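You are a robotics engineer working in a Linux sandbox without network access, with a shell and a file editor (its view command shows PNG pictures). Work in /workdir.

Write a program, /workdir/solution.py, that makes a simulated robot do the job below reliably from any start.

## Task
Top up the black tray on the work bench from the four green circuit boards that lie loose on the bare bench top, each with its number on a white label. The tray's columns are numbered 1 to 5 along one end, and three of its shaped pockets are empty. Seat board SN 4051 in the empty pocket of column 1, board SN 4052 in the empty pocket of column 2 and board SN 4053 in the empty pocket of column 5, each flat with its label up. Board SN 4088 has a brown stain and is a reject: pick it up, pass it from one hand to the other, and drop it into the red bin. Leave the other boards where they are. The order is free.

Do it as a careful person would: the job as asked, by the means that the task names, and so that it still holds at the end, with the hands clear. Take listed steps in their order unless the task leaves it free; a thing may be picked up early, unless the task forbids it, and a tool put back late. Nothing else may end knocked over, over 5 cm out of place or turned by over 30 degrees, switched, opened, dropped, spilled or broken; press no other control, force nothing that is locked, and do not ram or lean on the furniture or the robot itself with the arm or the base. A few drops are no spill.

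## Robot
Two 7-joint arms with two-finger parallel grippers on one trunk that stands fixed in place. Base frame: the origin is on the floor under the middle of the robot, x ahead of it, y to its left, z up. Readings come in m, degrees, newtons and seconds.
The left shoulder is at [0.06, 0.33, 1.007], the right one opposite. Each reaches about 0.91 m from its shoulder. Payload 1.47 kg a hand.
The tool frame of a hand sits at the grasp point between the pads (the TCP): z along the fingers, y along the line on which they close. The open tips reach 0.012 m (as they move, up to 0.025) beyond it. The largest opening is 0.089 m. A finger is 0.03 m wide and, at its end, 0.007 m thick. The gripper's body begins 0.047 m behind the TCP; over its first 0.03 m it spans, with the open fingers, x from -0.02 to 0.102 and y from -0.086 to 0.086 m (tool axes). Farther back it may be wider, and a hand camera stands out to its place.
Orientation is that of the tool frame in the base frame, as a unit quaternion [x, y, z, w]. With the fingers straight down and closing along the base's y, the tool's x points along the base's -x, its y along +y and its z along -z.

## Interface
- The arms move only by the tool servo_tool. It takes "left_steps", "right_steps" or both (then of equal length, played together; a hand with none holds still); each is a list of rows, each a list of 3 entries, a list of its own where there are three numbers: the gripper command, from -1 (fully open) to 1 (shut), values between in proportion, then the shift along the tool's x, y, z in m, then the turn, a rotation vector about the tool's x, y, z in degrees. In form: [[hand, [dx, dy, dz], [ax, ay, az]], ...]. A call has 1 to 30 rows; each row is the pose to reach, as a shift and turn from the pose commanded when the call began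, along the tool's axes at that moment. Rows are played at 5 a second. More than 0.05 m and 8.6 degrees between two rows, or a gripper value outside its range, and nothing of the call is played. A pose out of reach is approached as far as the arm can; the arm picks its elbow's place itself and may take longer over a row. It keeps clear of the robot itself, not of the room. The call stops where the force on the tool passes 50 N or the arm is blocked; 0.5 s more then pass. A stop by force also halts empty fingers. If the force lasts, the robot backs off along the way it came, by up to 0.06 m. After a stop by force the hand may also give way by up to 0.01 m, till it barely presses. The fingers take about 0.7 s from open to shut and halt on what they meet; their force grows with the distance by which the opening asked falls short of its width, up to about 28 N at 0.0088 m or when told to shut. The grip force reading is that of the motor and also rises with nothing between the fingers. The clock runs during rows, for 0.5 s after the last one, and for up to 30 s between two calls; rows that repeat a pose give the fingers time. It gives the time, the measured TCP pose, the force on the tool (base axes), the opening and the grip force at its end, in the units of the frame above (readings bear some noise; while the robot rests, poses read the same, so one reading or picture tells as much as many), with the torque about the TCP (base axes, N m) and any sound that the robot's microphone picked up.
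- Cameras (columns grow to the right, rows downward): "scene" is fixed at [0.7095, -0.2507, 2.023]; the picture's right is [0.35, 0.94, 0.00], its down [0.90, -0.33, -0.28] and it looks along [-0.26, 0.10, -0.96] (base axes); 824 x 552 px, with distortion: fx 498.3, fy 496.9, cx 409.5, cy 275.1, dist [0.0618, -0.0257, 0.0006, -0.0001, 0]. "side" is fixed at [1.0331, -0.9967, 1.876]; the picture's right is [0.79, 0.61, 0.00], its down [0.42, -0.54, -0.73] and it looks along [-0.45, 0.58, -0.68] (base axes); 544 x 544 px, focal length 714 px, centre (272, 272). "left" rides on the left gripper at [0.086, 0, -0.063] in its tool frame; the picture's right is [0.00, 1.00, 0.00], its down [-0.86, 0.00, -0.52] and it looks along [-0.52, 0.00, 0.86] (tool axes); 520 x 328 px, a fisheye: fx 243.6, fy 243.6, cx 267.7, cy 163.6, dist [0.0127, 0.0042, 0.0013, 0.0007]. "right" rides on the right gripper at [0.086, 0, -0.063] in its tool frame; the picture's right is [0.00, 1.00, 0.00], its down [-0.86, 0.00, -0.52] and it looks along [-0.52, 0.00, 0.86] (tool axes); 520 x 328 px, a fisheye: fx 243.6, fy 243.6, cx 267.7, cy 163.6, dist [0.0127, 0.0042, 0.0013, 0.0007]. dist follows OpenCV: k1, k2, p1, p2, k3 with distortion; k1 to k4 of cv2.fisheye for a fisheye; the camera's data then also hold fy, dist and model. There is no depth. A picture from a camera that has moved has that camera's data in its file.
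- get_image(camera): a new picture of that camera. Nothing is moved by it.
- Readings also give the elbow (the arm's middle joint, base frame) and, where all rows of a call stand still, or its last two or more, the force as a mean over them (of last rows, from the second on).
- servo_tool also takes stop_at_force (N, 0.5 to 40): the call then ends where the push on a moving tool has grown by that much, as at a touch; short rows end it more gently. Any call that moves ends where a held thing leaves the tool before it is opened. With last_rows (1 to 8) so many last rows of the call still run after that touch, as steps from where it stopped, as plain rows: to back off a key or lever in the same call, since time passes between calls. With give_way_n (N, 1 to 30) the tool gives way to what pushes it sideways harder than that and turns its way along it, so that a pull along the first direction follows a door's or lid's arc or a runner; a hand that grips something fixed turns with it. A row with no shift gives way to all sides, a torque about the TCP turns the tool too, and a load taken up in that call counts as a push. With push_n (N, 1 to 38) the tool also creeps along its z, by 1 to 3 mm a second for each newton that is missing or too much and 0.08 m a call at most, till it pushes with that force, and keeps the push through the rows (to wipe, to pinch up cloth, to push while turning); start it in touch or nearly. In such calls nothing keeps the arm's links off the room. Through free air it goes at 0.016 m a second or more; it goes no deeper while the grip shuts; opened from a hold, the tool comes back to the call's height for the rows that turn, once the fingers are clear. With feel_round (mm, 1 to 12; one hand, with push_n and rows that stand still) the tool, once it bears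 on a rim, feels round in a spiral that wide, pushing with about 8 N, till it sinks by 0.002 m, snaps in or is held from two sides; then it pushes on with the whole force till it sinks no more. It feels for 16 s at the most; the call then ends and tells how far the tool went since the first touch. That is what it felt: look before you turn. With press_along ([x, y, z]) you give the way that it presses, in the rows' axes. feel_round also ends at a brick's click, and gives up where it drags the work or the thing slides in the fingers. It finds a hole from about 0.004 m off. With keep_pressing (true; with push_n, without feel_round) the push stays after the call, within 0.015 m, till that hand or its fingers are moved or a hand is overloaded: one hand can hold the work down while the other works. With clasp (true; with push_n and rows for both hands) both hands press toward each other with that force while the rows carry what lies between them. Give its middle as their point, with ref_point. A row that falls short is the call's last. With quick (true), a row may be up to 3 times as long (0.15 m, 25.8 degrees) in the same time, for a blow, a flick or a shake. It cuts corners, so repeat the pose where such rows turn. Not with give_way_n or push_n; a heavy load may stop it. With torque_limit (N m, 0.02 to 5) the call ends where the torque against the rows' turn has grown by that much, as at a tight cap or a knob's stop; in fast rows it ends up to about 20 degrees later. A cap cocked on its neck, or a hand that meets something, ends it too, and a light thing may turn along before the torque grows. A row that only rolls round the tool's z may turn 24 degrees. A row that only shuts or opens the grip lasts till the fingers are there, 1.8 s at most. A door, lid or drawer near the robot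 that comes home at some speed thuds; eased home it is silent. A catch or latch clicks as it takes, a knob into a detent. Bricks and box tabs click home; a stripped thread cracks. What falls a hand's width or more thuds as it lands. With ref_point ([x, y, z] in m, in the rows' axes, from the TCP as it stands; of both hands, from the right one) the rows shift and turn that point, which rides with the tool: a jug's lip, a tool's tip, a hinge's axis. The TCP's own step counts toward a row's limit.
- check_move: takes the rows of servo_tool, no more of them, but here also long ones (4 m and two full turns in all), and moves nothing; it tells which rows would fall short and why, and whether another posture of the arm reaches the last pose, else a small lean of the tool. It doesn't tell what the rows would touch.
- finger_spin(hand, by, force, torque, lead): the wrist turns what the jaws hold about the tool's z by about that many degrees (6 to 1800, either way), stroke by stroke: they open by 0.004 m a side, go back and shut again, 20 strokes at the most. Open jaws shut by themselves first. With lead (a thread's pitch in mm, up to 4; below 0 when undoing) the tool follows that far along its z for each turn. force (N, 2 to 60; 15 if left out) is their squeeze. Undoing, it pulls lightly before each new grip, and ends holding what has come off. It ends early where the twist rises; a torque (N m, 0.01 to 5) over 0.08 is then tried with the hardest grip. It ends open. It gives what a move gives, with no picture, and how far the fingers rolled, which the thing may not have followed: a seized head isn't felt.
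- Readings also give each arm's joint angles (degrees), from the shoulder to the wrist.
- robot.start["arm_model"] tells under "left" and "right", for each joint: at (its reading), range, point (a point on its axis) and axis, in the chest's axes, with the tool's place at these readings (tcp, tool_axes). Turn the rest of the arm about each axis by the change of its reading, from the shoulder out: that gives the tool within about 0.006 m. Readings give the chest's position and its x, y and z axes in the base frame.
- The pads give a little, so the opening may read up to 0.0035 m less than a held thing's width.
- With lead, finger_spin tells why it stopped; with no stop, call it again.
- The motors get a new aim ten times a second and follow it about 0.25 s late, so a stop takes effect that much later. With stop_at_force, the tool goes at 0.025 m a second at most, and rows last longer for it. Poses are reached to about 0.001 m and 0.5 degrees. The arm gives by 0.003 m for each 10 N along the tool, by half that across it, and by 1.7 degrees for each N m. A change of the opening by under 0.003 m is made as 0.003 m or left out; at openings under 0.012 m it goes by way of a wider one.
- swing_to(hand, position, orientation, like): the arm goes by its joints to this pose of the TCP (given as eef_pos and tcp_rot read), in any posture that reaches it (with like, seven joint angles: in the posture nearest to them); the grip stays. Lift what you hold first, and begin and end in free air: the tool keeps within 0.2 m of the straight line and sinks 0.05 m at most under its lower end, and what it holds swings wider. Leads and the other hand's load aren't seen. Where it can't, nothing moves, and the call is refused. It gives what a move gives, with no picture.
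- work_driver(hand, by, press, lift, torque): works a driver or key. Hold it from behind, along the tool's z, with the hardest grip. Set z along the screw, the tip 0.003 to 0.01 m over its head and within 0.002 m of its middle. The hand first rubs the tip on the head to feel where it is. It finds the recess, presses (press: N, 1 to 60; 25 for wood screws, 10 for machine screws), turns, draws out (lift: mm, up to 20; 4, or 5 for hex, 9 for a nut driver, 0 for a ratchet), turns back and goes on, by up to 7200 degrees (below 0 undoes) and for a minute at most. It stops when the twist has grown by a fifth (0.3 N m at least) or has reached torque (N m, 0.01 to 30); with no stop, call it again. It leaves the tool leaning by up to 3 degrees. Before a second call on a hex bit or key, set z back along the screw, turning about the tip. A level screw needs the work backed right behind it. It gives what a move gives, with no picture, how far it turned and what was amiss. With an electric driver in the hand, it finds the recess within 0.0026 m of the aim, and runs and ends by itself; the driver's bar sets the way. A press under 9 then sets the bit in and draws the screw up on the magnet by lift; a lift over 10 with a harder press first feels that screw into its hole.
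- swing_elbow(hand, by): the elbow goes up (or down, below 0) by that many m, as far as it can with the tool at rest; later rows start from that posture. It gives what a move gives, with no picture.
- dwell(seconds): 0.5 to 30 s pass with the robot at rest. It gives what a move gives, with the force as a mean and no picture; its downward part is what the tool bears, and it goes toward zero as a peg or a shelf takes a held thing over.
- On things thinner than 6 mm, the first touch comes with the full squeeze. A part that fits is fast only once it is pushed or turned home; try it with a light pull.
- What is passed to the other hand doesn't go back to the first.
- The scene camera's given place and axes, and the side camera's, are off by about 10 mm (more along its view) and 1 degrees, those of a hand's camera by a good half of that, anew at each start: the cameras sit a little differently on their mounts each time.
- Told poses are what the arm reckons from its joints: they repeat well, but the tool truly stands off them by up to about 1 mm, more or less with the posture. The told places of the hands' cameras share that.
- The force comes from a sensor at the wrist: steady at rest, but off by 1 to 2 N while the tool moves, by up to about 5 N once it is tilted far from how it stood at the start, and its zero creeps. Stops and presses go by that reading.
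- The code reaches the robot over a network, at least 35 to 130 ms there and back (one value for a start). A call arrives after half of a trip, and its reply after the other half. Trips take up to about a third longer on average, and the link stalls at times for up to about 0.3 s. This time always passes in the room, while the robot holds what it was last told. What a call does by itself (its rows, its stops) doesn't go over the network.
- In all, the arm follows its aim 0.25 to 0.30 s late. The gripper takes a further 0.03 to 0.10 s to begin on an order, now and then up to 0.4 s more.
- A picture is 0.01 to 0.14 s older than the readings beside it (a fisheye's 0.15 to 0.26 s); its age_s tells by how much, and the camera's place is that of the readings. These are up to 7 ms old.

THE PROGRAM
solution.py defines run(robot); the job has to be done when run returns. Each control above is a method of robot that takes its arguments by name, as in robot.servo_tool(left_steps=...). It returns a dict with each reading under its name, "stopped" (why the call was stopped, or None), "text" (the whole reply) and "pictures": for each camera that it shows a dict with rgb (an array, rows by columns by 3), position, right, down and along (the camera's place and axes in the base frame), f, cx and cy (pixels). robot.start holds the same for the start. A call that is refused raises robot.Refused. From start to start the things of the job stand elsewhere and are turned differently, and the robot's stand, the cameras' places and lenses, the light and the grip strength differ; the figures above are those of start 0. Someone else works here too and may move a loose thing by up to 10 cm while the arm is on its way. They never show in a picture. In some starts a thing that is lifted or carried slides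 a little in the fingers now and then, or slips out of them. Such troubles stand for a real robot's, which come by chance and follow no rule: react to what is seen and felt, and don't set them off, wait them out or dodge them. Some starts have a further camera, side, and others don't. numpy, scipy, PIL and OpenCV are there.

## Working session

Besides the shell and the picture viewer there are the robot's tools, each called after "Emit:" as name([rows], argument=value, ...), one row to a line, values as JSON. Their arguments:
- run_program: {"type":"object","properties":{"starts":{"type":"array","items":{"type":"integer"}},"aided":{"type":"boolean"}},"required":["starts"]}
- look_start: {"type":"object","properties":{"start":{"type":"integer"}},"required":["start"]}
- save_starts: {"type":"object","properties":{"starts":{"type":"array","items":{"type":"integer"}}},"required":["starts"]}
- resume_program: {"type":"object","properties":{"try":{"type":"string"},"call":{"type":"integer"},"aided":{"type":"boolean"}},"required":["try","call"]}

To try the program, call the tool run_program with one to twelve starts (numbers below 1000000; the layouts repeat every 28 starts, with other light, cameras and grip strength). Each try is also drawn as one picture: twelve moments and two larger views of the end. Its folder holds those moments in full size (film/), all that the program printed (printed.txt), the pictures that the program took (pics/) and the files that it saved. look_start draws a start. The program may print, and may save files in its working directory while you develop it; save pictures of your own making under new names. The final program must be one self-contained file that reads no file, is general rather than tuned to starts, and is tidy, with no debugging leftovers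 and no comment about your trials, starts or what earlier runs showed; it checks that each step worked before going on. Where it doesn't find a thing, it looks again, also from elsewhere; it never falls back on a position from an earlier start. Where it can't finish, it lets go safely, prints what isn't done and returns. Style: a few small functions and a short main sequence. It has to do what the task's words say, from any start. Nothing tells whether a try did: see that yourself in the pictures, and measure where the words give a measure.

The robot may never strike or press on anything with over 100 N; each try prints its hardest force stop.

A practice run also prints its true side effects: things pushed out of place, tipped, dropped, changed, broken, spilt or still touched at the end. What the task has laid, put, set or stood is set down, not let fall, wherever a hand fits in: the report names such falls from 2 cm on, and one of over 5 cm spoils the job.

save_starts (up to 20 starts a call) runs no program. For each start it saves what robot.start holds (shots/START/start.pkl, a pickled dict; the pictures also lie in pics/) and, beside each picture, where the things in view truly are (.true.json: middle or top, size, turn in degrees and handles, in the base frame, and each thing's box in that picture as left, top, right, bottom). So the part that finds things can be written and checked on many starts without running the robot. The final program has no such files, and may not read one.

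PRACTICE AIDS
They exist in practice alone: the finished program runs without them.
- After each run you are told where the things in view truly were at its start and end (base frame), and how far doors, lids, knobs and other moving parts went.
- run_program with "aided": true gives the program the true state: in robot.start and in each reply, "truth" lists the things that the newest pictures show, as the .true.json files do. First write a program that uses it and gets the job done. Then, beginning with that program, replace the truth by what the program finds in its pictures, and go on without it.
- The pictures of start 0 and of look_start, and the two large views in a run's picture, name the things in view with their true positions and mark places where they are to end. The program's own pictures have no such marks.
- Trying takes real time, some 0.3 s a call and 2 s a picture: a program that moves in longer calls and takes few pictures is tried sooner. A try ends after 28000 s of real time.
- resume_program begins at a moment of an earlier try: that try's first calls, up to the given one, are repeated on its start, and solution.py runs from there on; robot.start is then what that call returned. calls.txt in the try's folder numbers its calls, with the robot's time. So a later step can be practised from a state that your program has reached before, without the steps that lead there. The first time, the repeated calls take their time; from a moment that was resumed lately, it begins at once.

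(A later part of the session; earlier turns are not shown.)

Emit:
run_program(starts=[371,372,373,374,375,376,377,378])

```text
start 371: the program ran to its end; ended at 353 s after 206 calls; force stops 0; side effects: none; picture: runs/033_start371/film.png
truly, at the start (base frame, m): circuit board middle [0.475, 0.517, 0.887], turned -107.0 degrees; rework bin middle [0.458, -0.477, 0.91], turned -179.0 degrees; circuit board middle [0.561, 0.343, 0.887], turned -131.0 degrees; station tray pocket B1 top [0.61, 0.04, 0.914], turned -90.0 degrees; circuit board middle [0.559, 0.199, 0.887], turned 120.0 degrees; station tray pocket B2 top [0.61, -0.034, 0.913], turned -90.0 degrees; circuit board middle [0.757, -0.424, 0.887], turned -164.0 degrees; station tray pocket A5 top [0.498, -0.254, 0.911], turned -90.0 degrees; circuit board middle [0.498, -0.18, 0.919], turned -90.0 degrees; circuit board middle [0.498, -0.107, 0.919], turned -91.0 degrees; circuit board middle [0.498, -0.034, 0.92], turned -91.0 degrees; circuit board middle [0.498, 0.04, 0.92], turned -90.0 degrees; circuit board middle [0.61, -0.18, 0.919], turned -90.0 degrees; circuit board middle [0.61, -0.254, 0.918], turned -89.0 degrees; circuit board middle [0.61, -0.108, 0.919], turned -90.0 degrees; station tray middle [0.66, -0.108, 0.919], turned -90.0 degrees
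truly, at the end (base frame, m): circuit board middle [0.431, -0.473, 0.891], turned -93.0 degrees; rework bin middle [0.458, -0.477, 0.91], turned -179.0 degrees; circuit board middle [0.612, 0.04, 0.92], turned -90.0 degrees; station tray pocket B1 top [0.61, 0.04, 0.914], turned -90.0 degrees; circuit board middle [0.611, -0.034, 0.92], turned -90.0 degrees; station tray pocket B2 top [0.61, -0.034, 0.913], turned -90.0 degrees; circuit board middle [0.497, -0.255, 0.918], turned -90.0 degrees; station tray pocket A5 top [0.498, -0.254, 0.911], turned -90.0 degrees
truly, parts that move: green start button slides from 0 (shut) to 4 (open) mm: -0 at the start, -0 to -0 on the way, -0 at the end; white near button slides from 0 (shut) to 4 (open) mm: -0 at the start, -0 to -0 on the way, -0 at the end; black far button slides from 0 (shut) to 4 (open) mm: -0 at the start, -0 to -0 on the way, -0 at the end; red stop button slides from 0 (shut) to 7 (open) mm: 0 at the start, 0 to 0 on the way, 0 at the end; drive switch turns from 0 (shut) to 90 (open) degrees: 0 at the start, 0 to 0 on the way, 0 at the end; clamp switch turns from 0 (shut) to 90 (open) degrees: 0 at the start, 0 to 0 on the way, 0 at the end; tester power switch turns from 0 (shut) to 90 (open) degrees: 0 at the start, 0 to 0 on the way, 0 at the end; yellow read button slides from 0 (shut) to 4 (open) mm: -0 at the start, -0 to -0 on the way, -0 at the end

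start 372: the program ran to its end; ended at 398 s after 219 calls; force stops 0; side effects: none; picture: runs/033_start372/film.png
truly, at the start (base frame, m): circuit board middle [0.515, 0.425, 0.887], turned 65.0 degrees; rework bin middle [0.6, -0.464, 0.91], turned 6.0 degrees; circuit board middle [0.608, 0.133, 0.887], turned 82.0 degrees; station tray pocket B1 top [0.61, 0.005, 0.911], turned -90.0 degrees; circuit board middle [0.556, 0.279, 0.887], turned -35.0 degrees; station tray pocket B2 top [0.61, -0.069, 0.911], turned -90.0 degrees; circuit board middle [0.796, -0.421, 0.887], turned -121.0 degrees; station tray pocket A5 top [0.498, -0.289, 0.911], turned -90.0 degrees; circuit board middle [0.498, -0.215, 0.918], turned -90.0 degrees; circuit board middle [0.498, -0.142, 0.918], turned -91.0 degrees; circuit board middle [0.498, -0.068, 0.918], turned -91.0 degrees; circuit board middle [0.498, 0.005, 0.918], turned -90.0 degrees; circuit board middle [0.61, -0.215, 0.918], turned -90.0 degrees; circuit board middle [0.61, -0.143, 0.918], turned -90.0 degrees; circuit board middle [0.61, -0.289, 0.918], turned -89.0 degrees; station tray middle [0.66, -0.142, 0.917], turned -90.0 degrees
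truly, at the end (base frame, m): circuit board middle [0.583, -0.468, 0.891], turned -85.0 degrees; rework bin middle [0.598, -0.464, 0.91], turned 6.0 degrees; circuit board middle [0.609, 0.006, 0.918], turned -90.0 degrees; station tray pocket B1 top [0.61, 0.005, 0.911], turned -90.0 degrees; circuit board middle [0.611, -0.068, 0.918], turned -90.0 degrees; station tray pocket B2 top [0.61, -0.069, 0.911], turned -90.0 degrees; circuit board middle [0.498, -0.289, 0.918], turned -91.0 degrees; station tray pocket A5 top [0.498, -0.289, 0.911], turned -90.0 degrees
truly, parts that move: green start button slides from 0 (shut) to 4 (open) mm: -0 at the start, -0 to -0 on the way, -0 at the end; white near button slides from 0 (shut) to 4 (open) mm: -0 at the start, -0 to -0 on the way, -0 at the end; black far button slides from 0 (shut) to 4 (open) mm: -0 at the start, -0 to -0 on the way, -0 at the end; red stop button slides from 0 (shut) to 7 (open) mm: 0 at the start, 0 to 0 on the way, 0 at the end; drive switch turns from 0 (shut) to 90 (open) degrees: 0 at the start, 0 to 0 on the way, 0 at the end; clamp switch turns from 0 (shut) to 90 (open) degrees: 0 at the start, 0 to 0 on the way, 0 at the end; tester power switch turns from 0 (shut) to 90 (open) degrees: 0 at the start, 0 to 0 on the way, 0 at the end; test probes slides from 0 (shut) to 3 (open) mm: -0 at the start, -0 to -0 on the way, -0 at the end

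start 373: the program ran to its end; ended at 519 s after 284 calls; force stops 0; side effects: none; picture: runs/033_start373/film.png
truly, at the start (base frame, m): circuit board middle [0.449, 0.451, 0.887], turned -103.0 degrees; rework bin middle [0.46, -0.454, 0.91], turned 180.0 degrees; circuit board middle [0.525, 0.303, 0.887], turned 65.0 degrees; station tray pocket B1 top [0.61, -0.007, 0.911], turned -90.0 degrees; circuit board middle [0.484, 0.138, 0.887], turned 42.0 degrees; station tray pocket B2 top [0.61, -0.081, 0.911], turned -90.0 degrees; circuit board middle [0.816, -0.48, 0.887], turned 123.0 degrees; station tray pocket A5 top [0.498, -0.301, 0.911], turned -90.0 degrees; circuit board middle [0.498, -0.227, 0.918], turned -90.0 degrees; circuit board middle [0.498, -0.154, 0.918], turned -91.0 degrees; circuit board middle [0.498, -0.08, 0.918], turned -91.0 degrees; circuit board middle [0.498, -0.007, 0.918], turned -90.0 degrees; circuit board middle [0.61, -0.227, 0.918], turned -90.0 degrees; circuit board middle [0.61, -0.155, 0.918], turned -90.0 degrees; circuit board middle [0.61, -0.301, 0.918], turned -89.0 degrees; tester power switch middle [0.697, 0.21, 0.966], turned to 0.0 degrees (shut 0.0, open 90.0)
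truly, at the end (base frame, m): circuit board middle [0.438, -0.453, 0.891], turned -78.0 degrees; rework bin middle [0.459, -0.454, 0.91], turned 180.0 degrees; circuit board middle [0.611, -0.006, 0.918], turned -91.0 degrees; station tray pocket B1 top [0.61, -0.007, 0.911], turned -90.0 degrees; circuit board middle [0.61, -0.079, 0.918], turned -90.0 degrees; station tray pocket B2 top [0.61, -0.081, 0.911], turned -90.0 degrees; circuit board middle [0.499, -0.302, 0.918], turned -90.0 degrees; station tray pocket A5 top [0.498, -0.301, 0.911], turned -90.0 degrees
truly, parts that move: tester power switch turns from 0 (shut) to 90 (open) degrees: 0 at the start, 0 to 0 on the way, 0 at the end; green start button slides from 0 (shut) to 4 (open) mm: -0 at the start, -0 to -0 on the way, -0 at the end; white near button slides from 0 (shut) to 4 (open) mm: -0 at the start, -0 to -0 on the way, -0 at the end; black far button slides from 0 (shut) to 4 (open) mm: -0 at the start, -0 to -0 on the way, -0 at the end; red stop button slides from 0 (shut) to 7 (open) mm: 0 at the start, 0 to 0 on the way, 0 at the end; drive switch turns from 0 (shut) to 90 (open) degrees: 0 at the start, 0 to 0 on the way, 0 at the end; clamp switch turns from 0 (shut) to 90 (open) degrees: 0 at the start, 0 to 0 on the way, 0 at the end; yellow read button slides from 0 (shut) to 4 (open) mm: -0 at the start, -0 to -0 on the way, -0 at the end
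Setback: the board is not where it was expected
Setback: the board slipped out of the left hand

start 374: the program ran to its end; ended at 323 s after 188 calls; force stops 0; side effects: none; picture: runs/033_start374/film.png
truly, at the start (base frame, m): circuit board middle [0.551, 0.429, 0.887], turned -26.0 degrees; rework bin middle [0.443, -0.389, 0.91], turned 116.0 degrees; circuit board middle [0.564, 0.28, 0.887], turned -169.0 degrees; station tray pocket B1 top [0.61, 0.08, 0.911], turned -90.0 degrees; circuit board middle [0.43, 0.38, 0.887], turned -84.0 degrees; station tray pocket B2 top [0.61, 0.006, 0.911], turned -90.0 degrees; circuit board middle [0.81, -0.345, 0.887], turned 133.0 degrees; station tray pocket A5 top [0.498, -0.214, 0.911], turned -90.0 degrees; circuit board middle [0.498, -0.14, 0.918], turned -90.0 degrees; circuit board middle [0.498, 0.08, 0.918], turned -90.0 degrees; circuit board middle [0.498, -0.067, 0.918], turned -91.0 degrees; circuit board middle [0.498, 0.007, 0.918], turned -91.0 degrees; circuit board middle [0.61, -0.14, 0.918], turned -90.0 degrees; circuit board middle [0.61, -0.214, 0.918], turned -89.0 degrees; circuit board middle [0.61, -0.068, 0.918], turned -90.0 degrees; tester power switch middle [0.697, 0.21, 0.966], turned to 0.0 degrees (shut 0.0, open 90.0)
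truly, at the end (base frame, m): circuit board middle [0.451, -0.409, 0.891], turned 38.0 degrees; rework bin middle [0.443, -0.39, 0.91], turned 116.0 degrees; circuit board middle [0.611, 0.081, 0.918], turned -90.0 degrees; station tray pocket B1 top [0.61, 0.08, 0.911], turned -90.0 degrees; circuit board middle [0.61, 0.008, 0.918], turned -90.0 degrees; station tray pocket B2 top [0.61, 0.006, 0.911], turned -90.0 degrees; circuit board middle [0.499, -0.214, 0.918], turned -90.0 degrees; station tray pocket A5 top [0.498, -0.214, 0.911], turned -90.0 degrees
truly, parts that move: tester power switch turns from 0 (shut) to 90 (open) degrees: 0 at the start, 0 to 0 on the way, 0 at the end; green start button slides from 0 (shut) to 4 (open) mm: -0 at the start, -0 to -0 on the way, -0 at the end; white near button slides from 0 (shut) to 4 (open) mm: -0 at the start, -0 to -0 on the way, -0 at the end; black far button slides from 0 (shut) to 4 (open) mm: -0 at the start, -0 to -0 on the way, -0 at the end; drive switch turns from 0 (shut) to 90 (open) degrees: 0 at the start, 0 to 0 on the way, 0 at the end; clamp switch turns from 0 (shut) to 90 (open) degrees: 0 at the start, 0 to 0 on the way, 0 at the end; red stop button slides from 0 (shut) to 7 (open) mm: 0 at the start, 0 to 0 on the way, 0 at the end; yellow read button slides from 0 (shut) to 4 (open) mm: -0 at the start, -0 to -0 on the way, -0 at the end

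start 375: the program ran to its end; ended at 457 s after 248 calls; force stops 0; side effects: none; picture: runs/033_start375/film.png
truly, at the start (base frame, m): circuit board middle [0.468, 0.197, 0.887], turned -17.0 degrees; rework bin middle [0.627, -0.484, 0.91], turned -6.0 degrees; circuit board middle [0.653, 0.389, 0.887], turned -46.0 degrees; station tray pocket B1 top [0.66, 0.031, 0.911], turned -90.0 degrees; circuit board middle [0.645, 0.217, 0.887], turned 110.0 degrees; station tray pocket B2 top [0.66, -0.043, 0.911], turned -90.0 degrees; circuit board middle [0.792, -0.395, 0.887], turned 72.0 degrees; station tray pocket A5 top [0.548, -0.263, 0.911], turned -90.0 degrees; circuit board middle [0.548, -0.189, 0.918], turned -90.0 degrees; circuit board middle [0.548, -0.116, 0.918], turned -91.0 degrees; circuit board middle [0.548, 0.031, 0.918], turned -90.0 degrees; circuit board middle [0.548, -0.042, 0.918], turned -91.0 degrees; circuit board middle [0.66, -0.189, 0.918], turned -90.0 degrees; circuit board middle [0.66, -0.263, 0.918], turned -89.0 degrees; circuit board middle [0.66, -0.117, 0.918], turned -90.0 degrees; tester power switch middle [0.747, 0.16, 0.966], turned to 0.0 degrees (shut 0.0, open 90.0)
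truly, at the end (base frame, m): circuit board middle [0.604, -0.473, 0.891], turned -87.0 degrees; rework bin middle [0.626, -0.484, 0.91], turned -6.0 degrees; circuit board middle [0.661, 0.03, 0.918], turned -90.0 degrees; station tray pocket B1 top [0.66, 0.031, 0.911], turned -90.0 degrees; circuit board middle [0.659, -0.043, 0.918], turned -90.0 degrees; station tray pocket B2 top [0.66, -0.043, 0.911], turned -90.0 degrees; circuit board middle [0.549, -0.264, 0.918], turned -90.0 degrees; station tray pocket A5 top [0.548, -0.263, 0.911], turned -90.0 degrees
truly, parts that move: tester power switch turns from 0 (shut) to 90 (open) degrees: 0 at the start, 0 to 0 on the way, 0 at the end; green start button slides from 0 (shut) to 4 (open) mm: -0 at the start, -0 to -0 on the way, -0 at the end; white near button slides from 0 (shut) to 4 (open) mm: -0 at the start, -0 to -0 on the way, -0 at the end; black far button slides from 0 (shut) to 4 (open) mm: -0 at the start, -0 to -0 on the way, -0 at the end; red stop button slides from 0 (shut) to 7 (open) mm: 0 at the start, 0 to 0 on the way, 0 at the end; drive switch turns from 0 (shut) to 90 (open) degrees: 0 at the start, 0 to 0 on the way, 0 at the end; clamp switch turns from 0 (shut) to 90 (open) degrees: 0 at the start, 0 to 0 on the way, 0 at the end; tester lid turns from 0 (shut) to 100 (open) degrees: 100 at the start, 100 to 100 on the way, 100 at the end
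Setback: the board is not where it was expected

start 376: the program ran to its end; ended at 1164 s after 615 calls; force stops 0; side effects: cart board c3 was dropped, not set down; picture: runs/033_start376/film.png
truly, at the start (base frame, m): circuit board middle [0.436, 0.446, 0.887], turned 68.0 degrees; rework bin middle [0.497, -0.44, 0.91], turned 1.0 degrees; circuit board middle [0.537, 0.282, 0.887], turned 0.0 degrees; station tray pocket B1 top [0.61, 0.001, 0.911], turned -90.0 degrees; circuit board middle [0.422, 0.276, 0.887], turned -4.0 degrees; station tray pocket B2 top [0.61, -0.073, 0.911], turned -90.0 degrees; circuit board middle [0.725, -0.469, 0.887], turned 123.0 degrees; station tray pocket A5 top [0.498, -0.293, 0.911], turned -90.0 degrees; circuit board middle [0.498, -0.219, 0.918], turned -90.0 degrees; circuit board middle [0.498, -0.146, 0.918], turned -91.0 degrees; circuit board middle [0.498, -0.072, 0.918], turned -91.0 degrees; circuit board middle [0.498, 0.001, 0.918], turned -90.0 degrees; circuit board middle [0.61, -0.219, 0.918], turned -90.0 degrees; circuit board middle [0.61, -0.147, 0.918], turned -90.0 degrees; circuit board middle [0.61, -0.293, 0.918], turned -89.0 degrees; tester power switch middle [0.697, 0.21, 0.966], turned to 0.0 degrees (shut 0.0, open 90.0)
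truly, at the end (base frame, m): circuit board middle [0.47, -0.433, 0.891], turned -86.0 degrees; rework bin middle [0.496, -0.44, 0.91], turned 1.0 degrees; circuit board middle [0.609, 0.0, 0.918], turned -90.0 degrees; station tray pocket B1 top [0.61, 0.001, 0.911], turned -90.0 degrees; circuit board middle [0.611, -0.073, 0.918], turned -90.0 degrees; station tray pocket B2 top [0.61, -0.073, 0.911], turned -90.0 degrees; circuit board middle [0.694, -0.402, 0.887], turned 140.0 degrees; station tray pocket A5 top [0.498, -0.293, 0.911], turned -90.0 degrees
truly, parts that move: tester power switch turns from 0 (shut) to 90 (open) degrees: 0 at the start, 0 to 0 on the way, 0 at the end; green start button slides from 0 (shut) to 4 (open) mm: -0 at the start, -0 to -0 on the way, -0 at the end; white near button slides from 0 (shut) to 4 (open) mm: -0 at the start, -0 to -0 on the way, -0 at the end; black far button slides from 0 (shut) to 4 (open) mm: -0 at the start, -0 to -0 on the way, -0 at the end; red stop button slides from 0 (shut) to 7 (open) mm: 0 at the start, 0 to 0 on the way, 0 at the end; drive switch turns from 0 (shut) to 90 (open) degrees: 0 at the start, 0 to 0 on the way, 0 at the end; clamp switch turns from 0 (shut) to 90 (open) degrees: 0 at the start, 0 to 0 on the way, 0 at the end; test probes slides from 0 (shut) to 3 (open) mm: -0 at the start, -0 to -0 on the way, -0 at the end
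Setback: the board slipped out of the right hand
Setback: the board is not where it was expected
Setback: the board slipped out of the left hand
Setback: the board slipped out of the left hand
Setback: the board is not where it was expected
Setback: the board is not where it was expected
Setback: the board is not where it was expected
Not done: board SN 4053

start 377: the program ran to its end; ended at 339 s after 190 calls; force stops 0; side effects: none; picture: runs/033_start377/film.png
truly, at the start (base frame, m): circuit board middle [0.466, 0.476, 0.887], turned -171.0 degrees; rework bin middle [0.46, -0.269, 0.91], turned 180.0 degrees; circuit board middle [0.573, 0.454, 0.887], turned -85.0 degrees; station tray pocket B1 top [0.61, 0.178, 0.911], turned -90.0 degrees; circuit board middle [0.583, 0.333, 0.887], turned 116.0 degrees; station tray pocket B2 top [0.61, 0.104, 0.911], turned -90.0 degrees; circuit board middle [0.778, -0.409, 0.887], turned 95.0 degrees; station tray pocket A5 top [0.498, -0.116, 0.911], turned -90.0 degrees; circuit board middle [0.498, -0.042, 0.918], turned -90.0 degrees; circuit board middle [0.498, 0.031, 0.918], turned -91.0 degrees; circuit board middle [0.498, 0.105, 0.918], turned -91.0 degrees; circuit board middle [0.498, 0.178, 0.918], turned -90.0 degrees; circuit board middle [0.61, -0.042, 0.918], turned -90.0 degrees; circuit board middle [0.61, -0.116, 0.918], turned -89.0 degrees; circuit board middle [0.61, 0.03, 0.918], turned -90.0 degrees; station tray middle [0.66, 0.031, 0.917], turned -90.0 degrees
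truly, at the end (base frame, m): circuit board middle [0.438, -0.272, 0.891], turned -78.0 degrees; rework bin middle [0.459, -0.269, 0.91], turned 180.0 degrees; circuit board middle [0.609, 0.178, 0.918], turned -90.0 degrees; station tray pocket B1 top [0.61, 0.178, 0.911], turned -90.0 degrees; circuit board middle [0.61, 0.106, 0.918], turned -89.0 degrees; station tray pocket B2 top [0.61, 0.104, 0.911], turned -90.0 degrees; circuit board middle [0.498, -0.116, 0.918], turned -90.0 degrees; station tray pocket A5 top [0.498, -0.116, 0.911], turned -90.0 degrees
truly, parts that move: white near button slides from 0 (shut) to 4 (open) mm: -0 at the start, -0 to -0 on the way, -0 at the end; black far button slides from 0 (shut) to 4 (open) mm: -0 at the start, -0 to -0 on the way, -0 at the end; drive switch turns from 0 (shut) to 90 (open) degrees: 0 at the start, 0 to 0 on the way, 0 at the end; red stop button slides from 0 (shut) to 7 (open) mm: 0 at the start, 0 to 0 on the way, 0 at the end; clamp switch turns from 0 (shut) to 90 (open) degrees: 0 at the start, 0 to 0 on the way, 0 at the end; red air valve turns from 0 (shut) to 90 (open) degrees: 0 at the start, 0 to 0 on the way, 0 at the end; tester power switch turns from 0 (shut) to 90 (open) degrees: 0 at the start, 0 to 0 on the way, 0 at the end; green start button slides from 0 (shut) to 4 (open) mm: -0 at the start, -0 to -0 on the way, -0 at the end

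start 378: the program ran to its end; ended at 670 s after 376 calls; force stops 0; side effects: none; picture: runs/033_start378/film.png
truly, at the start (base frame, m): circuit board middle [0.438, 0.568, 0.887], turned 61.0 degrees; rework bin middle [0.549, -0.455, 0.91], turned 170.0 degrees; circuit board middle [0.588, 0.33, 0.887], turned 7.0 degrees; station tray pocket B1 top [0.61, 0.095, 0.914], turned -90.0 degrees; circuit board middle [0.481, 0.248, 0.887], turned 167.0 degrees; station tray pocket B2 top [0.61, 0.021, 0.913], turned -90.0 degrees; circuit board middle [0.759, -0.469, 0.887], turned 50.0 degrees; station tray pocket A5 top [0.498, -0.199, 0.911], turned -90.0 degrees; circuit board middle [0.498, -0.123, 0.919], turned -90.0 degrees; circuit board middle [0.498, 0.096, 0.92], turned -90.0 degrees; circuit board middle [0.498, -0.051, 0.919], turned -91.0 degrees; circuit board middle [0.498, 0.023, 0.92], turned -91.0 degrees; circuit board middle [0.61, -0.123, 0.919], turned -90.0 degrees; circuit board middle [0.61, -0.198, 0.918], turned -91.0 degrees; circuit board middle [0.61, -0.051, 0.919], turned -90.0 degrees; tester power switch middle [0.697, 0.21, 0.966], turned to 0.0 degrees (shut 0.0, open 90.0)
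truly, at the end (base frame, m): circuit board middle [0.527, -0.451, 0.891], turned -91.0 degrees; rework bin middle [0.548, -0.455, 0.91], turned 170.0 degrees; circuit board middle [0.61, 0.096, 0.92], turned -90.0 degrees; station tray pocket B1 top [0.61, 0.095, 0.914], turned -90.0 degrees; circuit board middle [0.612, 0.021, 0.92], turned -91.0 degrees; station tray pocket B2 top [0.61, 0.021, 0.913], turned -90.0 degrees; circuit board middle [0.497, -0.199, 0.918], turned -90.0 degrees; station tray pocket A5 top [0.498, -0.199, 0.911], turned -90.0 degrees
truly, parts that move: tester power switch turns from 0 (shut) to 90 (open) degrees: 0 at the start, 0 to 0 on the way, 0 at the end; green start button slides from 0 (shut) to 4 (open) mm: -0 at the start, -0 to -0 on the way, -0 at the end; white near button slides from 0 (shut) to 4 (open) mm: -0 at the start, -0 to -0 on the way, -0 at the end; drive switch turns from 0 (shut) to 90 (open) degrees: 0 at the start, 0 to 0 on the way, 0 at the end; black far button slides from 0 (shut) to 4 (open) mm: -0 at the start, -0 to -0 on the way, -0 at the end; clamp switch turns from 0 (shut) to 90 (open) degrees: 0 at the start, 0 to 0 on the way, 0 at the end; red stop button slides from 0 (shut) to 7 (open) mm: 0 at the start, 0 to 0 on the way, 0 at the end; test probes slides from 0 (shut) to 3 (open) mm: -0 at the start, -0 to -0 on the way, -0 at the end
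Setback: the board slipped out of the left hand
Setback: the board slipped out of the left hand
Setback: the board is not where it was expected
```

Emit:
run_program(starts=[379,380,381,382,383,384,385,386])

```text
start 379: the program ran to its end; ended at 403 s after 223 calls; force stops 0; side effects: none; picture: runs/034_start379/film.png
truly, at the start (base frame, m): circuit board middle [0.539, 0.313, 0.887], turned 122.0 degrees; rework bin middle [0.46, -0.521, 0.91], turned 180.0 degrees; circuit board middle [0.574, 0.184, 0.887], turned 30.0 degrees; station tray pocket B1 top [0.61, -0.077, 0.911], turned -90.0 degrees; circuit board middle [0.426, 0.06, 0.887], turned -74.0 degrees; station tray pocket B2 top [0.61, -0.151, 0.911], turned -90.0 degrees; circuit board middle [0.674, -0.585, 0.887], turned -137.0 degrees; station tray pocket A5 top [0.498, -0.371, 0.911], turned -90.0 degrees; circuit board middle [0.498, -0.077, 0.918], turned -90.0 degrees; circuit board middle [0.498, -0.224, 0.918], turned -91.0 degrees; circuit board middle [0.498, -0.297, 0.918], turned -90.0 degrees; circuit board middle [0.497, -0.15, 0.918], turned -91.0 degrees; tester power switch middle [0.697, 0.16, 0.966], turned to 0.0 degrees (shut 0.0, open 90.0); circuit board middle [0.61, -0.225, 0.918], turned -90.0 degrees; circuit board middle [0.61, -0.297, 0.918], turned -90.0 degrees; circuit board middle [0.61, -0.371, 0.918], turned -89.0 degrees
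truly, at the end (base frame, m): circuit board middle [0.435, -0.518, 0.891], turned -83.0 degrees; rework bin middle [0.459, -0.521, 0.91], turned 180.0 degrees; circuit board middle [0.611, -0.077, 0.918], turned -89.0 degrees; station tray pocket B1 top [0.61, -0.077, 0.911], turned -90.0 degrees; circuit board middle [0.61, -0.153, 0.918], turned -91.0 degrees; station tray pocket B2 top [0.61, -0.151, 0.911], turned -90.0 degrees; circuit board middle [0.498, -0.371, 0.918], turned -90.0 degrees; station tray pocket A5 top [0.498, -0.371, 0.911], turned -90.0 degrees
truly, parts that move: tester power switch turns from 0 (shut) to 90 (open) degrees: 0 at the start, 0 to 0 on the way, 0 at the end; green start button slides from 0 (shut) to 4 (open) mm: -0 at the start, -0 to -0 on the way, -0 at the end; white near button slides from 0 (shut) to 4 (open) mm: -0 at the start, -0 to -0 on the way, -0 at the end; black far button slides from 0 (shut) to 4 (open) mm: -0 at the start, -0 to -0 on the way, -0 at the end; red stop button slides from 0 (shut) to 7 (open) mm: 0 at the start, 0 to 0 on the way, 0 at the end; drive switch turns from 0 (shut) to 90 (open) degrees: 0 at the start, 0 to 0 on the way, 0 at the end; clamp switch turns from 0 (shut) to 90 (open) degrees: 0 at the start, 0 to 0 on the way, 0 at the end; tester lid turns from 0 (shut) to 100 (open) degrees: 100 at the start, 100 to 100 on the way, 100 at the end
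Setback: the board is not where it was expected

start 380: the program ran to its end; ended at 363 s after 201 calls; force stops 0; side effects: none; picture: runs/034_start380/film.png
truly, at the start (base frame, m): circuit board middle [0.527, 0.404, 0.887], turned 94.0 degrees; rework bin middle [0.534, -0.449, 0.91], turned 166.0 degrees; circuit board middle [0.533, 0.244, 0.887], turned 36.0 degrees; station tray pocket B1 top [0.61, 0.009, 0.911], turned -90.0 degrees; circuit board middle [0.471, 0.132, 0.887], turned 94.0 degrees; station tray pocket B2 top [0.61, -0.065, 0.911], turned -90.0 degrees; circuit board middle [0.661, -0.668, 0.887], turned -57.0 degrees; station tray pocket A5 top [0.498, -0.285, 0.911], turned -90.0 degrees; circuit board middle [0.498, 0.009, 0.918], turned -90.0 degrees; circuit board middle [0.498, -0.211, 0.918], turned -90.0 degrees; circuit board middle [0.498, -0.138, 0.918], turned -91.0 degrees; circuit board middle [0.498, -0.064, 0.918], turned -91.0 degrees; tester power switch middle [0.697, 0.21, 0.966], turned to 0.0 degrees (shut 0.0, open 90.0); circuit board middle [0.61, -0.211, 0.918], turned -90.0 degrees; circuit board middle [0.61, -0.285, 0.918], turned -89.0 degrees; circuit board middle [0.61, -0.139, 0.918], turned -90.0 degrees
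truly, at the end (base frame, m): circuit board middle [0.51, -0.44, 0.891], turned -92.0 degrees; rework bin middle [0.533, -0.449, 0.91], turned 166.0 degrees; circuit board middle [0.61, 0.008, 0.918], turned -90.0 degrees; station tray pocket B1 top [0.61, 0.009, 0.911], turned -90.0 degrees; circuit board middle [0.608, -0.063, 0.918], turned -90.0 degrees; station tray pocket B2 top [0.61, -0.065, 0.911], turned -90.0 degrees; circuit board middle [0.497, -0.285, 0.918], turned -90.0 degrees; station tray pocket A5 top [0.498, -0.285, 0.911], turned -90.0 degrees
truly, parts that move: tester power switch turns from 0 (shut) to 90 (open) degrees: 0 at the start, 0 to 0 on the way, 0 at the end; green start button slides from 0 (shut) to 4 (open) mm: -0 at the start, -0 to -0 on the way, -0 at the end; white near button slides from 0 (shut) to 4 (open) mm: -0 at the start, -0 to -0 on the way, -0 at the end; black far button slides from 0 (shut) to 4 (open) mm: -0 at the start, -0 to -0 on the way, -0 at the end; red stop button slides from 0 (shut) to 7 (open) mm: 0 at the start, 0 to 0 on the way, 0 at the end; drive switch turns from 0 (shut) to 90 (open) degrees: 0 at the start, 0 to 0 on the way, 0 at the end; clamp switch turns from 0 (shut) to 90 (open) degrees: 0 at the start, 0 to 0 on the way, 0 at the end; red air valve turns from 0 (shut) to 90 (open) degrees: 0 at the start, 0 to 0 on the way, 0 at the end

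start 381: the program ran to its end; ended at 456 s after 240 calls; force stops 0; side effects: none; picture: runs/034_start381/film.png
truly, at the start (base frame, m): circuit board middle [0.487, 0.512, 0.887], turned -115.0 degrees; rework bin middle [0.508, -0.426, 0.91], turned -61.0 degrees; circuit board middle [0.544, 0.361, 0.887], turned -106.0 degrees; station tray pocket B1 top [0.61, 0.072, 0.911], turned -90.0 degrees; circuit board middle [0.597, 0.203, 0.887], turned 151.0 degrees; station tray pocket B2 top [0.61, -0.002, 0.911], turned -90.0 degrees; circuit board middle [0.671, -0.353, 0.887], turned -105.0 degrees; station tray pocket A5 top [0.498, -0.222, 0.911], turned -90.0 degrees; circuit board middle [0.498, 0.072, 0.918], turned -90.0 degrees; circuit board middle [0.498, -0.001, 0.918], turned -91.0 degrees; circuit board middle [0.498, -0.148, 0.918], turned -90.0 degrees; circuit board middle [0.498, -0.075, 0.918], turned -91.0 degrees; circuit board middle [0.61, -0.148, 0.918], turned -90.0 degrees; tester power switch middle [0.697, 0.21, 0.966], turned to 0.0 degrees (shut 0.0, open 90.0); circuit board middle [0.61, -0.076, 0.918], turned -90.0 degrees; circuit board middle [0.61, -0.222, 0.918], turned -89.0 degrees
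truly, at the end (base frame, m): circuit board middle [0.518, -0.448, 0.891], turned 41.0 degrees; rework bin middle [0.508, -0.427, 0.91], turned -61.0 degrees; circuit board middle [0.61, 0.072, 0.918], turned -90.0 degrees; station tray pocket B1 top [0.61, 0.072, 0.911], turned -90.0 degrees; circuit board middle [0.61, -0.003, 0.918], turned -91.0 degrees; station tray pocket B2 top [0.61, -0.002, 0.911], turned -90.0 degrees; circuit board middle [0.497, -0.221, 0.918], turned -91.0 degrees; station tray pocket A5 top [0.498, -0.222, 0.911], turned -90.0 degrees
truly, parts that move: tester power switch turns from 0 (shut) to 90 (open) degrees: 0 at the start, 0 to 0 on the way, 0 at the end; green start button slides from 0 (shut) to 4 (open) mm: -0 at the start, -0 to -0 on the way, -0 at the end; white near button slides from 0 (shut) to 4 (open) mm: -0 at the start, -0 to -0 on the way, -0 at the end; drive switch turns from 0 (shut) to 90 (open) degrees: 0 at the start, 0 to 0 on the way, 0 at the end; black far button slides from 0 (shut) to 4 (open) mm: -0 at the start, -0 to -0 on the way, -0 at the end; clamp switch turns from 0 (shut) to 90 (open) degrees: 0 at the start, 0 to 0 on the way, 0 at the end; red stop button slides from 0 (shut) to 7 (open) mm: 0 at the start, 0 to 0 on the way, 0 at the end; yellow read button slides from 0 (shut) to 4 (open) mm: -0 at the start, -0 to -0 on the way, -0 at the end
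Setback: the board is not where it was expected

start 382: the program ran to its end; ended at 392 s after 205 calls; force stops 0; side effects: none; picture: runs/034_start382/film.png
truly, at the start (base frame, m): circuit board middle [0.505, 0.478, 0.887], turned 80.0 degrees; rework bin middle [0.51, -0.437, 0.91], turned -180.0 degrees; circuit board middle [0.605, 0.177, 0.887], turned -176.0 degrees; station tray pocket B1 top [0.66, 0.01, 0.911], turned -90.0 degrees; circuit board middle [0.499, 0.339, 0.887], turned -159.0 degrees; station tray pocket B2 top [0.66, -0.063, 0.911], turned -90.0 degrees; circuit board middle [0.744, -0.462, 0.887], turned 2.0 degrees; station tray pocket A5 top [0.548, -0.284, 0.911], turned -90.0 degrees; circuit board middle [0.548, 0.011, 0.918], turned -90.0 degrees; circuit board middle [0.548, -0.063, 0.918], turned -91.0 degrees; circuit board middle [0.548, -0.137, 0.918], turned -91.0 degrees; circuit board middle [0.548, -0.21, 0.918], turned -90.0 degrees; circuit board middle [0.66, -0.138, 0.918], turned -90.0 degrees; circuit board middle [0.66, -0.21, 0.918], turned -90.0 degrees; tester power switch middle [0.747, 0.21, 0.966], turned to 0.0 degrees (shut 0.0, open 90.0); circuit board middle [0.661, -0.283, 0.918], turned -89.0 degrees
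truly, at the end (base frame, m): circuit board middle [0.484, -0.431, 0.891], turned -78.0 degrees; rework bin middle [0.51, -0.437, 0.91], turned 180.0 degrees; circuit board middle [0.661, 0.009, 0.918], turned -90.0 degrees; station tray pocket B1 top [0.66, 0.01, 0.911], turned -90.0 degrees; circuit board middle [0.661, -0.064, 0.918], turned -90.0 degrees; station tray pocket B2 top [0.66, -0.063, 0.911], turned -90.0 degrees; circuit board middle [0.548, -0.284, 0.918], turned -90.0 degrees; station tray pocket A5 top [0.548, -0.284, 0.911], turned -90.0 degrees
truly, parts that move: tester power switch turns from 0 (shut) to 90 (open) degrees: 0 at the start, 0 to 0 on the way, 0 at the end; green start button slides from 0 (shut) to 4 (open) mm: -0 at the start, -0 to -0 on the way, -0 at the end; white near button slides from 0 (shut) to 4 (open) mm: -0 at the start, -0 to -0 on the way, -0 at the end; black far button slides from 0 (shut) to 4 (open) mm: -0 at the start, -0 to -0 on the way, -0 at the end; drive switch turns from 0 (shut) to 90 (open) degrees: 0 at the start, 0 to 0 on the way, 0 at the end; clamp switch turns from 0 (shut) to 90 (open) degrees: 0 at the start, 0 to 0 on the way, 0 at the end; red stop button slides from 0 (shut) to 7 (open) mm: 0 at the start, 0 to 0 on the way, 0 at the end; test probes slides from 0 (shut) to 3 (open) mm: -0 at the start, -0 to -0 on the way, -0 at the end

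start 383: the program ran to its end; ended at 363 s after 202 calls; force stops 0; side effects: none; picture: runs/034_start383/film.png
truly, at the start (base frame, m): circuit board middle [0.513, 0.263, 0.887], turned 82.0 degrees; rework bin middle [0.46, -0.52, 0.91], turned 180.0 degrees; circuit board middle [0.592, 0.093, 0.887], turned -173.0 degrees; station tray pocket B1 top [0.61, -0.073, 0.911], turned -90.0 degrees; circuit board middle [0.476, 0.093, 0.887], turned -164.0 degrees; station tray pocket B2 top [0.61, -0.147, 0.911], turned -90.0 degrees; circuit board middle [0.776, -0.597, 0.887], turned 87.0 degrees; station tray pocket A5 top [0.498, -0.367, 0.911], turned -90.0 degrees; circuit board middle [0.498, -0.073, 0.918], turned -90.0 degrees; circuit board middle [0.497, -0.146, 0.918], turned -91.0 degrees; circuit board middle [0.498, -0.22, 0.918], turned -91.0 degrees; circuit board middle [0.498, -0.293, 0.918], turned -90.0 degrees; tester power switch middle [0.697, 0.16, 0.966], turned to 0.0 degrees (shut 0.0, open 90.0); circuit board middle [0.61, -0.221, 0.918], turned -90.0 degrees
truly, at the end (base frame, m): circuit board middle [0.439, -0.517, 0.891], turned -90.0 degrees; rework bin middle [0.46, -0.52, 0.91], turned 180.0 degrees; circuit board middle [0.61, -0.072, 0.918], turned -90.0 degrees; station tray pocket B1 top [0.61, -0.073, 0.911], turned -90.0 degrees; circuit board middle [0.608, -0.149, 0.918], turned -90.0 degrees; station tray pocket B2 top [0.61, -0.147, 0.911], turned -90.0 degrees; circuit board middle [0.499, -0.368, 0.918], turned -90.0 degrees; station tray pocket A5 top [0.498, -0.367, 0.911], turned -90.0 degrees
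truly, parts that move: tester power switch turns from 0 (shut) to 90 (open) degrees: 0 at the start, 0 to 0 on the way, 0 at the end; green start button slides from 0 (shut) to 4 (open) mm: -0 at the start, -0 to -0 on the way, -0 at the end; white near button slides from 0 (shut) to 4 (open) mm: -0 at the start, -0 to -0 on the way, -0 at the end; black far button slides from 0 (shut) to 4 (open) mm: -0 at the start, -0 to -0 on the way, -0 at the end; test probes slides from 0 (shut) to 3 (open) mm: -0 at the start, -0 to -0 on the way, -0 at the end; drive switch turns from 0 (shut) to 90 (open) degrees: 0 at the start, 0 to 0 on the way, 0 at the end; clamp switch turns from 0 (shut) to 90 (open) degrees: 0 at the start, 0 to 0 on the way, 0 at the end; red air valve turns from 0 (shut) to 90 (open) degrees: 0 at the start, 0 to 0 on the way, 0 at the end

start 384: the program ran to its end; ended at 354 s after 199 calls; force stops 0; side effects: none; picture: runs/034_start384/film.png
truly, at the start (base frame, m): circuit board middle [0.147, 0.544, 0.887], turned -47.0 degrees; rework bin middle [0.607, 0.044, 0.91], turned -135.0 degrees; circuit board middle [0.23, 0.644, 0.887], turned 26.0 degrees; station tray pocket B1 top [0.396, 0.465, 0.911], turned -45.0 degrees; circuit board middle [0.165, 0.421, 0.887], turned -24.0 degrees; station tray pocket B2 top [0.448, 0.413, 0.911], turned -45.0 degrees; circuit board middle [0.899, 0.279, 0.887], turned 25.0 degrees; station tray pocket A5 top [0.525, 0.178, 0.911], turned -45.0 degrees; green start button middle [0.18, 0.803, 0.961], slid to -0.0 (shut 0.0, open 0.004); tester power switch middle [0.309, 0.677, 0.966], turned to 0.0 degrees (shut 0.0, open 90.0); tester lid middle [0.435, 0.93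, 1.096], turned to 100.0 degrees (shut 0.0, open 100.0)
truly, at the end (base frame, m): circuit board middle [0.582, 0.027, 0.891], turned -48.0 degrees; rework bin middle [0.607, 0.044, 0.91], turned -135.0 degrees; circuit board middle [0.396, 0.465, 0.918], turned -45.0 degrees; station tray pocket B1 top [0.396, 0.465, 0.911], turned -45.0 degrees; circuit board middle [0.448, 0.412, 0.918], turned -45.0 degrees; station tray pocket B2 top [0.448, 0.413, 0.911], turned -45.0 degrees; circuit board middle [0.526, 0.178, 0.918], turned -45.0 degrees; station tray pocket A5 top [0.525, 0.178, 0.911], turned -45.0 degrees
truly, parts that move: green start button slides from 0 (shut) to 4 (open) mm: -0 at the start, -0 to -0 on the way, -0 at the end; tester power switch turns from 0 (shut) to 90 (open) degrees: 0 at the start, 0 to 0 on the way, 0 at the end; tester lid turns from 0 (shut) to 100 (open) degrees: 100 at the start, 100 to 100 on the way, 100 at the end; test probes slides from 0 (shut) to 3 (open) mm: -0 at the start, -0 to -0 on the way, -0 at the end; drive switch turns from 0 (shut) to 90 (open) degrees: 0 at the start, 0 to 0 on the way, 0 at the end; clamp switch turns from 0 (shut) to 90 (open) degrees: 0 at the start, 0 to 0 on the way, 0 at the end; white near button slides from 0 (shut) to 4 (open) mm: -0 at the start, -0 to -0 on the way, -0 at the end; black far button slides from 0 (shut) to 4 (open) mm: -0 at the start, -0 to -0 on the way, -0 at the end

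start 385: the program ran to its end; ended at 407 s after 240 calls; force stops 0; side effects: none; picture: runs/034_start385/film.png
truly, at the start (base frame, m): circuit board middle [0.557, 0.587, 0.887], turned -8.0 degrees; rework bin middle [0.523, -0.382, 0.91], turned -139.0 degrees; circuit board middle [0.596, 0.358, 0.887], turned 176.0 degrees; station tray pocket B1 top [0.61, 0.124, 0.911], turned -90.0 degrees; circuit board middle [0.434, 0.264, 0.887], turned 164.0 degrees; station tray pocket B2 top [0.61, 0.05, 0.911], turned -90.0 degrees; circuit board middle [0.774, -0.312, 0.887], turned 129.0 degrees; station tray pocket A5 top [0.498, -0.17, 0.911], turned -90.0 degrees; circuit board middle [0.498, 0.124, 0.918], turned -90.0 degrees; circuit board middle [0.498, 0.051, 0.918], turned -91.0 degrees; circuit board middle [0.498, -0.023, 0.918], turned -91.0 degrees; circuit board middle [0.498, -0.096, 0.918], turned -90.0 degrees; tester power switch middle [0.697, 0.26, 0.966], turned to 0.0 degrees (shut 0.0, open 90.0); circuit board middle [0.61, -0.024, 0.918], turned -90.0 degrees; circuit board middle [0.61, -0.17, 0.918], turned -89.0 degrees; circuit board middle [0.61, -0.096, 0.918], turned -90.0 degrees
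truly, at the end (base frame, m): circuit board middle [0.5, -0.394, 0.891], turned -56.0 degrees; rework bin middle [0.523, -0.382, 0.91], turned -139.0 degrees; circuit board middle [0.61, 0.123, 0.918], turned -90.0 degrees; station tray pocket B1 top [0.61, 0.124, 0.911], turned -90.0 degrees; circuit board middle [0.611, 0.05, 0.918], turned -90.0 degrees; station tray pocket B2 top [0.61, 0.05, 0.911], turned -90.0 degrees; circuit board middle [0.498, -0.171, 0.918], turned -90.0 degrees; station tray pocket A5 top [0.498, -0.17, 0.911], turned -90.0 degrees
truly, parts that move: tester power switch turns from 0 (shut) to 90 (open) degrees: 0 at the start, 0 to 0 on the way, 0 at the end; green start button slides from 0 (shut) to 4 (open) mm: -0 at the start, -0 to -0 on the way, -0 at the end; white near button slides from 0 (shut) to 4 (open) mm: -0 at the start, -0 to -0 on the way, -0 at the end; black far button slides from 0 (shut) to 4 (open) mm: -0 at the start, -0 to -0 on the way, -0 at the end; drive switch turns from 0 (shut) to 90 (open) degrees: 0 at the start, 0 to 0 on the way, 0 at the end; clamp switch turns from 0 (shut) to 90 (open) degrees: 0 at the start, 0 to 0 on the way, 0 at the end; red stop button slides from 0 (shut) to 7 (open) mm: 0 at the start, 0 to 0 on the way, 0 at the end; test probes slides from 0 (shut) to 3 (open) mm: -0 at the start, -0 to -0 on the way, -0 at the end
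Setback: the board slipped out of the left hand

start 386: the program ran to its end; ended at 375 s after 200 calls; force stops 0; side effects: none; picture: runs/034_start386/film.png
truly, at the start (base frame, m): circuit board middle [0.432, 0.337, 0.887], turned 38.0 degrees; rework bin middle [0.479, -0.447, 0.91], turned -1.0 degrees; circuit board middle [0.557, 0.194, 0.887], turned 13.0 degrees; station tray pocket B1 top [0.61, -0.009, 0.911], turned -90.0 degrees; circuit board middle [0.434, 0.142, 0.887], turned -82.0 degrees; station tray pocket B2 top [0.61, -0.083, 0.911], turned -90.0 degrees; circuit board middle [0.78, -0.565, 0.887], turned -40.0 degrees; station tray pocket A5 top [0.498, -0.303, 0.911], turned -90.0 degrees; circuit board middle [0.498, -0.009, 0.918], turned -90.0 degrees; circuit board middle [0.498, -0.229, 0.918], turned -90.0 degrees; circuit board middle [0.498, -0.156, 0.918], turned -91.0 degrees; circuit board middle [0.498, -0.082, 0.918], turned -91.0 degrees; tester power switch middle [0.697, 0.21, 0.966], turned to 0.0 degrees (shut 0.0, open 90.0); circuit board middle [0.61, -0.229, 0.918], turned -90.0 degrees; circuit board middle [0.61, -0.303, 0.918], turned -89.0 degrees; circuit board middle [0.61, -0.157, 0.918], turned -90.0 degrees
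truly, at the end (base frame, m): circuit board middle [0.462, -0.447, 0.891], turned -76.0 degrees; rework bin middle [0.478, -0.447, 0.91], turned -1.0 degrees; circuit board middle [0.61, -0.011, 0.918], turned -90.0 degrees; station tray pocket B1 top [0.61, -0.009, 0.911], turned -90.0 degrees; circuit board middle [0.611, -0.084, 0.918], turned -90.0 degrees; station tray pocket B2 top [0.61, -0.083, 0.911], turned -90.0 degrees; circuit board middle [0.498, -0.302, 0.918], turned -90.0 degrees; station tray pocket A5 top [0.498, -0.303, 0.911], turned -90.0 degrees
truly, parts that move: tester power switch turns from 0 (shut) to 90 (open) degrees: 0 at the start, 0 to 0 on the way, 0 at the end; green start button slides from 0 (shut) to 4 (open) mm: -0 at the start, -0 to -0 on the way, -0 at the end; white near button slides from 0 (shut) to 4 (open) mm: -0 at the start, -0 to -0 on the way, -0 at the end; black far button slides from 0 (shut) to 4 (open) mm: -0 at the start, -0 to -0 on the way, -0 at the end; red stop button slides from 0 (shut) to 7 (open) mm: 0 at the start, 0 to 0 on the way, 0 at the end; drive switch turns from 0 (shut) to 90 (open) degrees: 0 at the start, 0 to 0 on the way, 0 at the end; clamp switch turns from 0 (shut) to 90 (open) degrees: 0 at the start, 0 to 0 on the way, 0 at the end; red air valve turns from 0 (shut) to 90 (open) degrees: 0 at the start, 0 to 0 on the way, 0 at the end
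```

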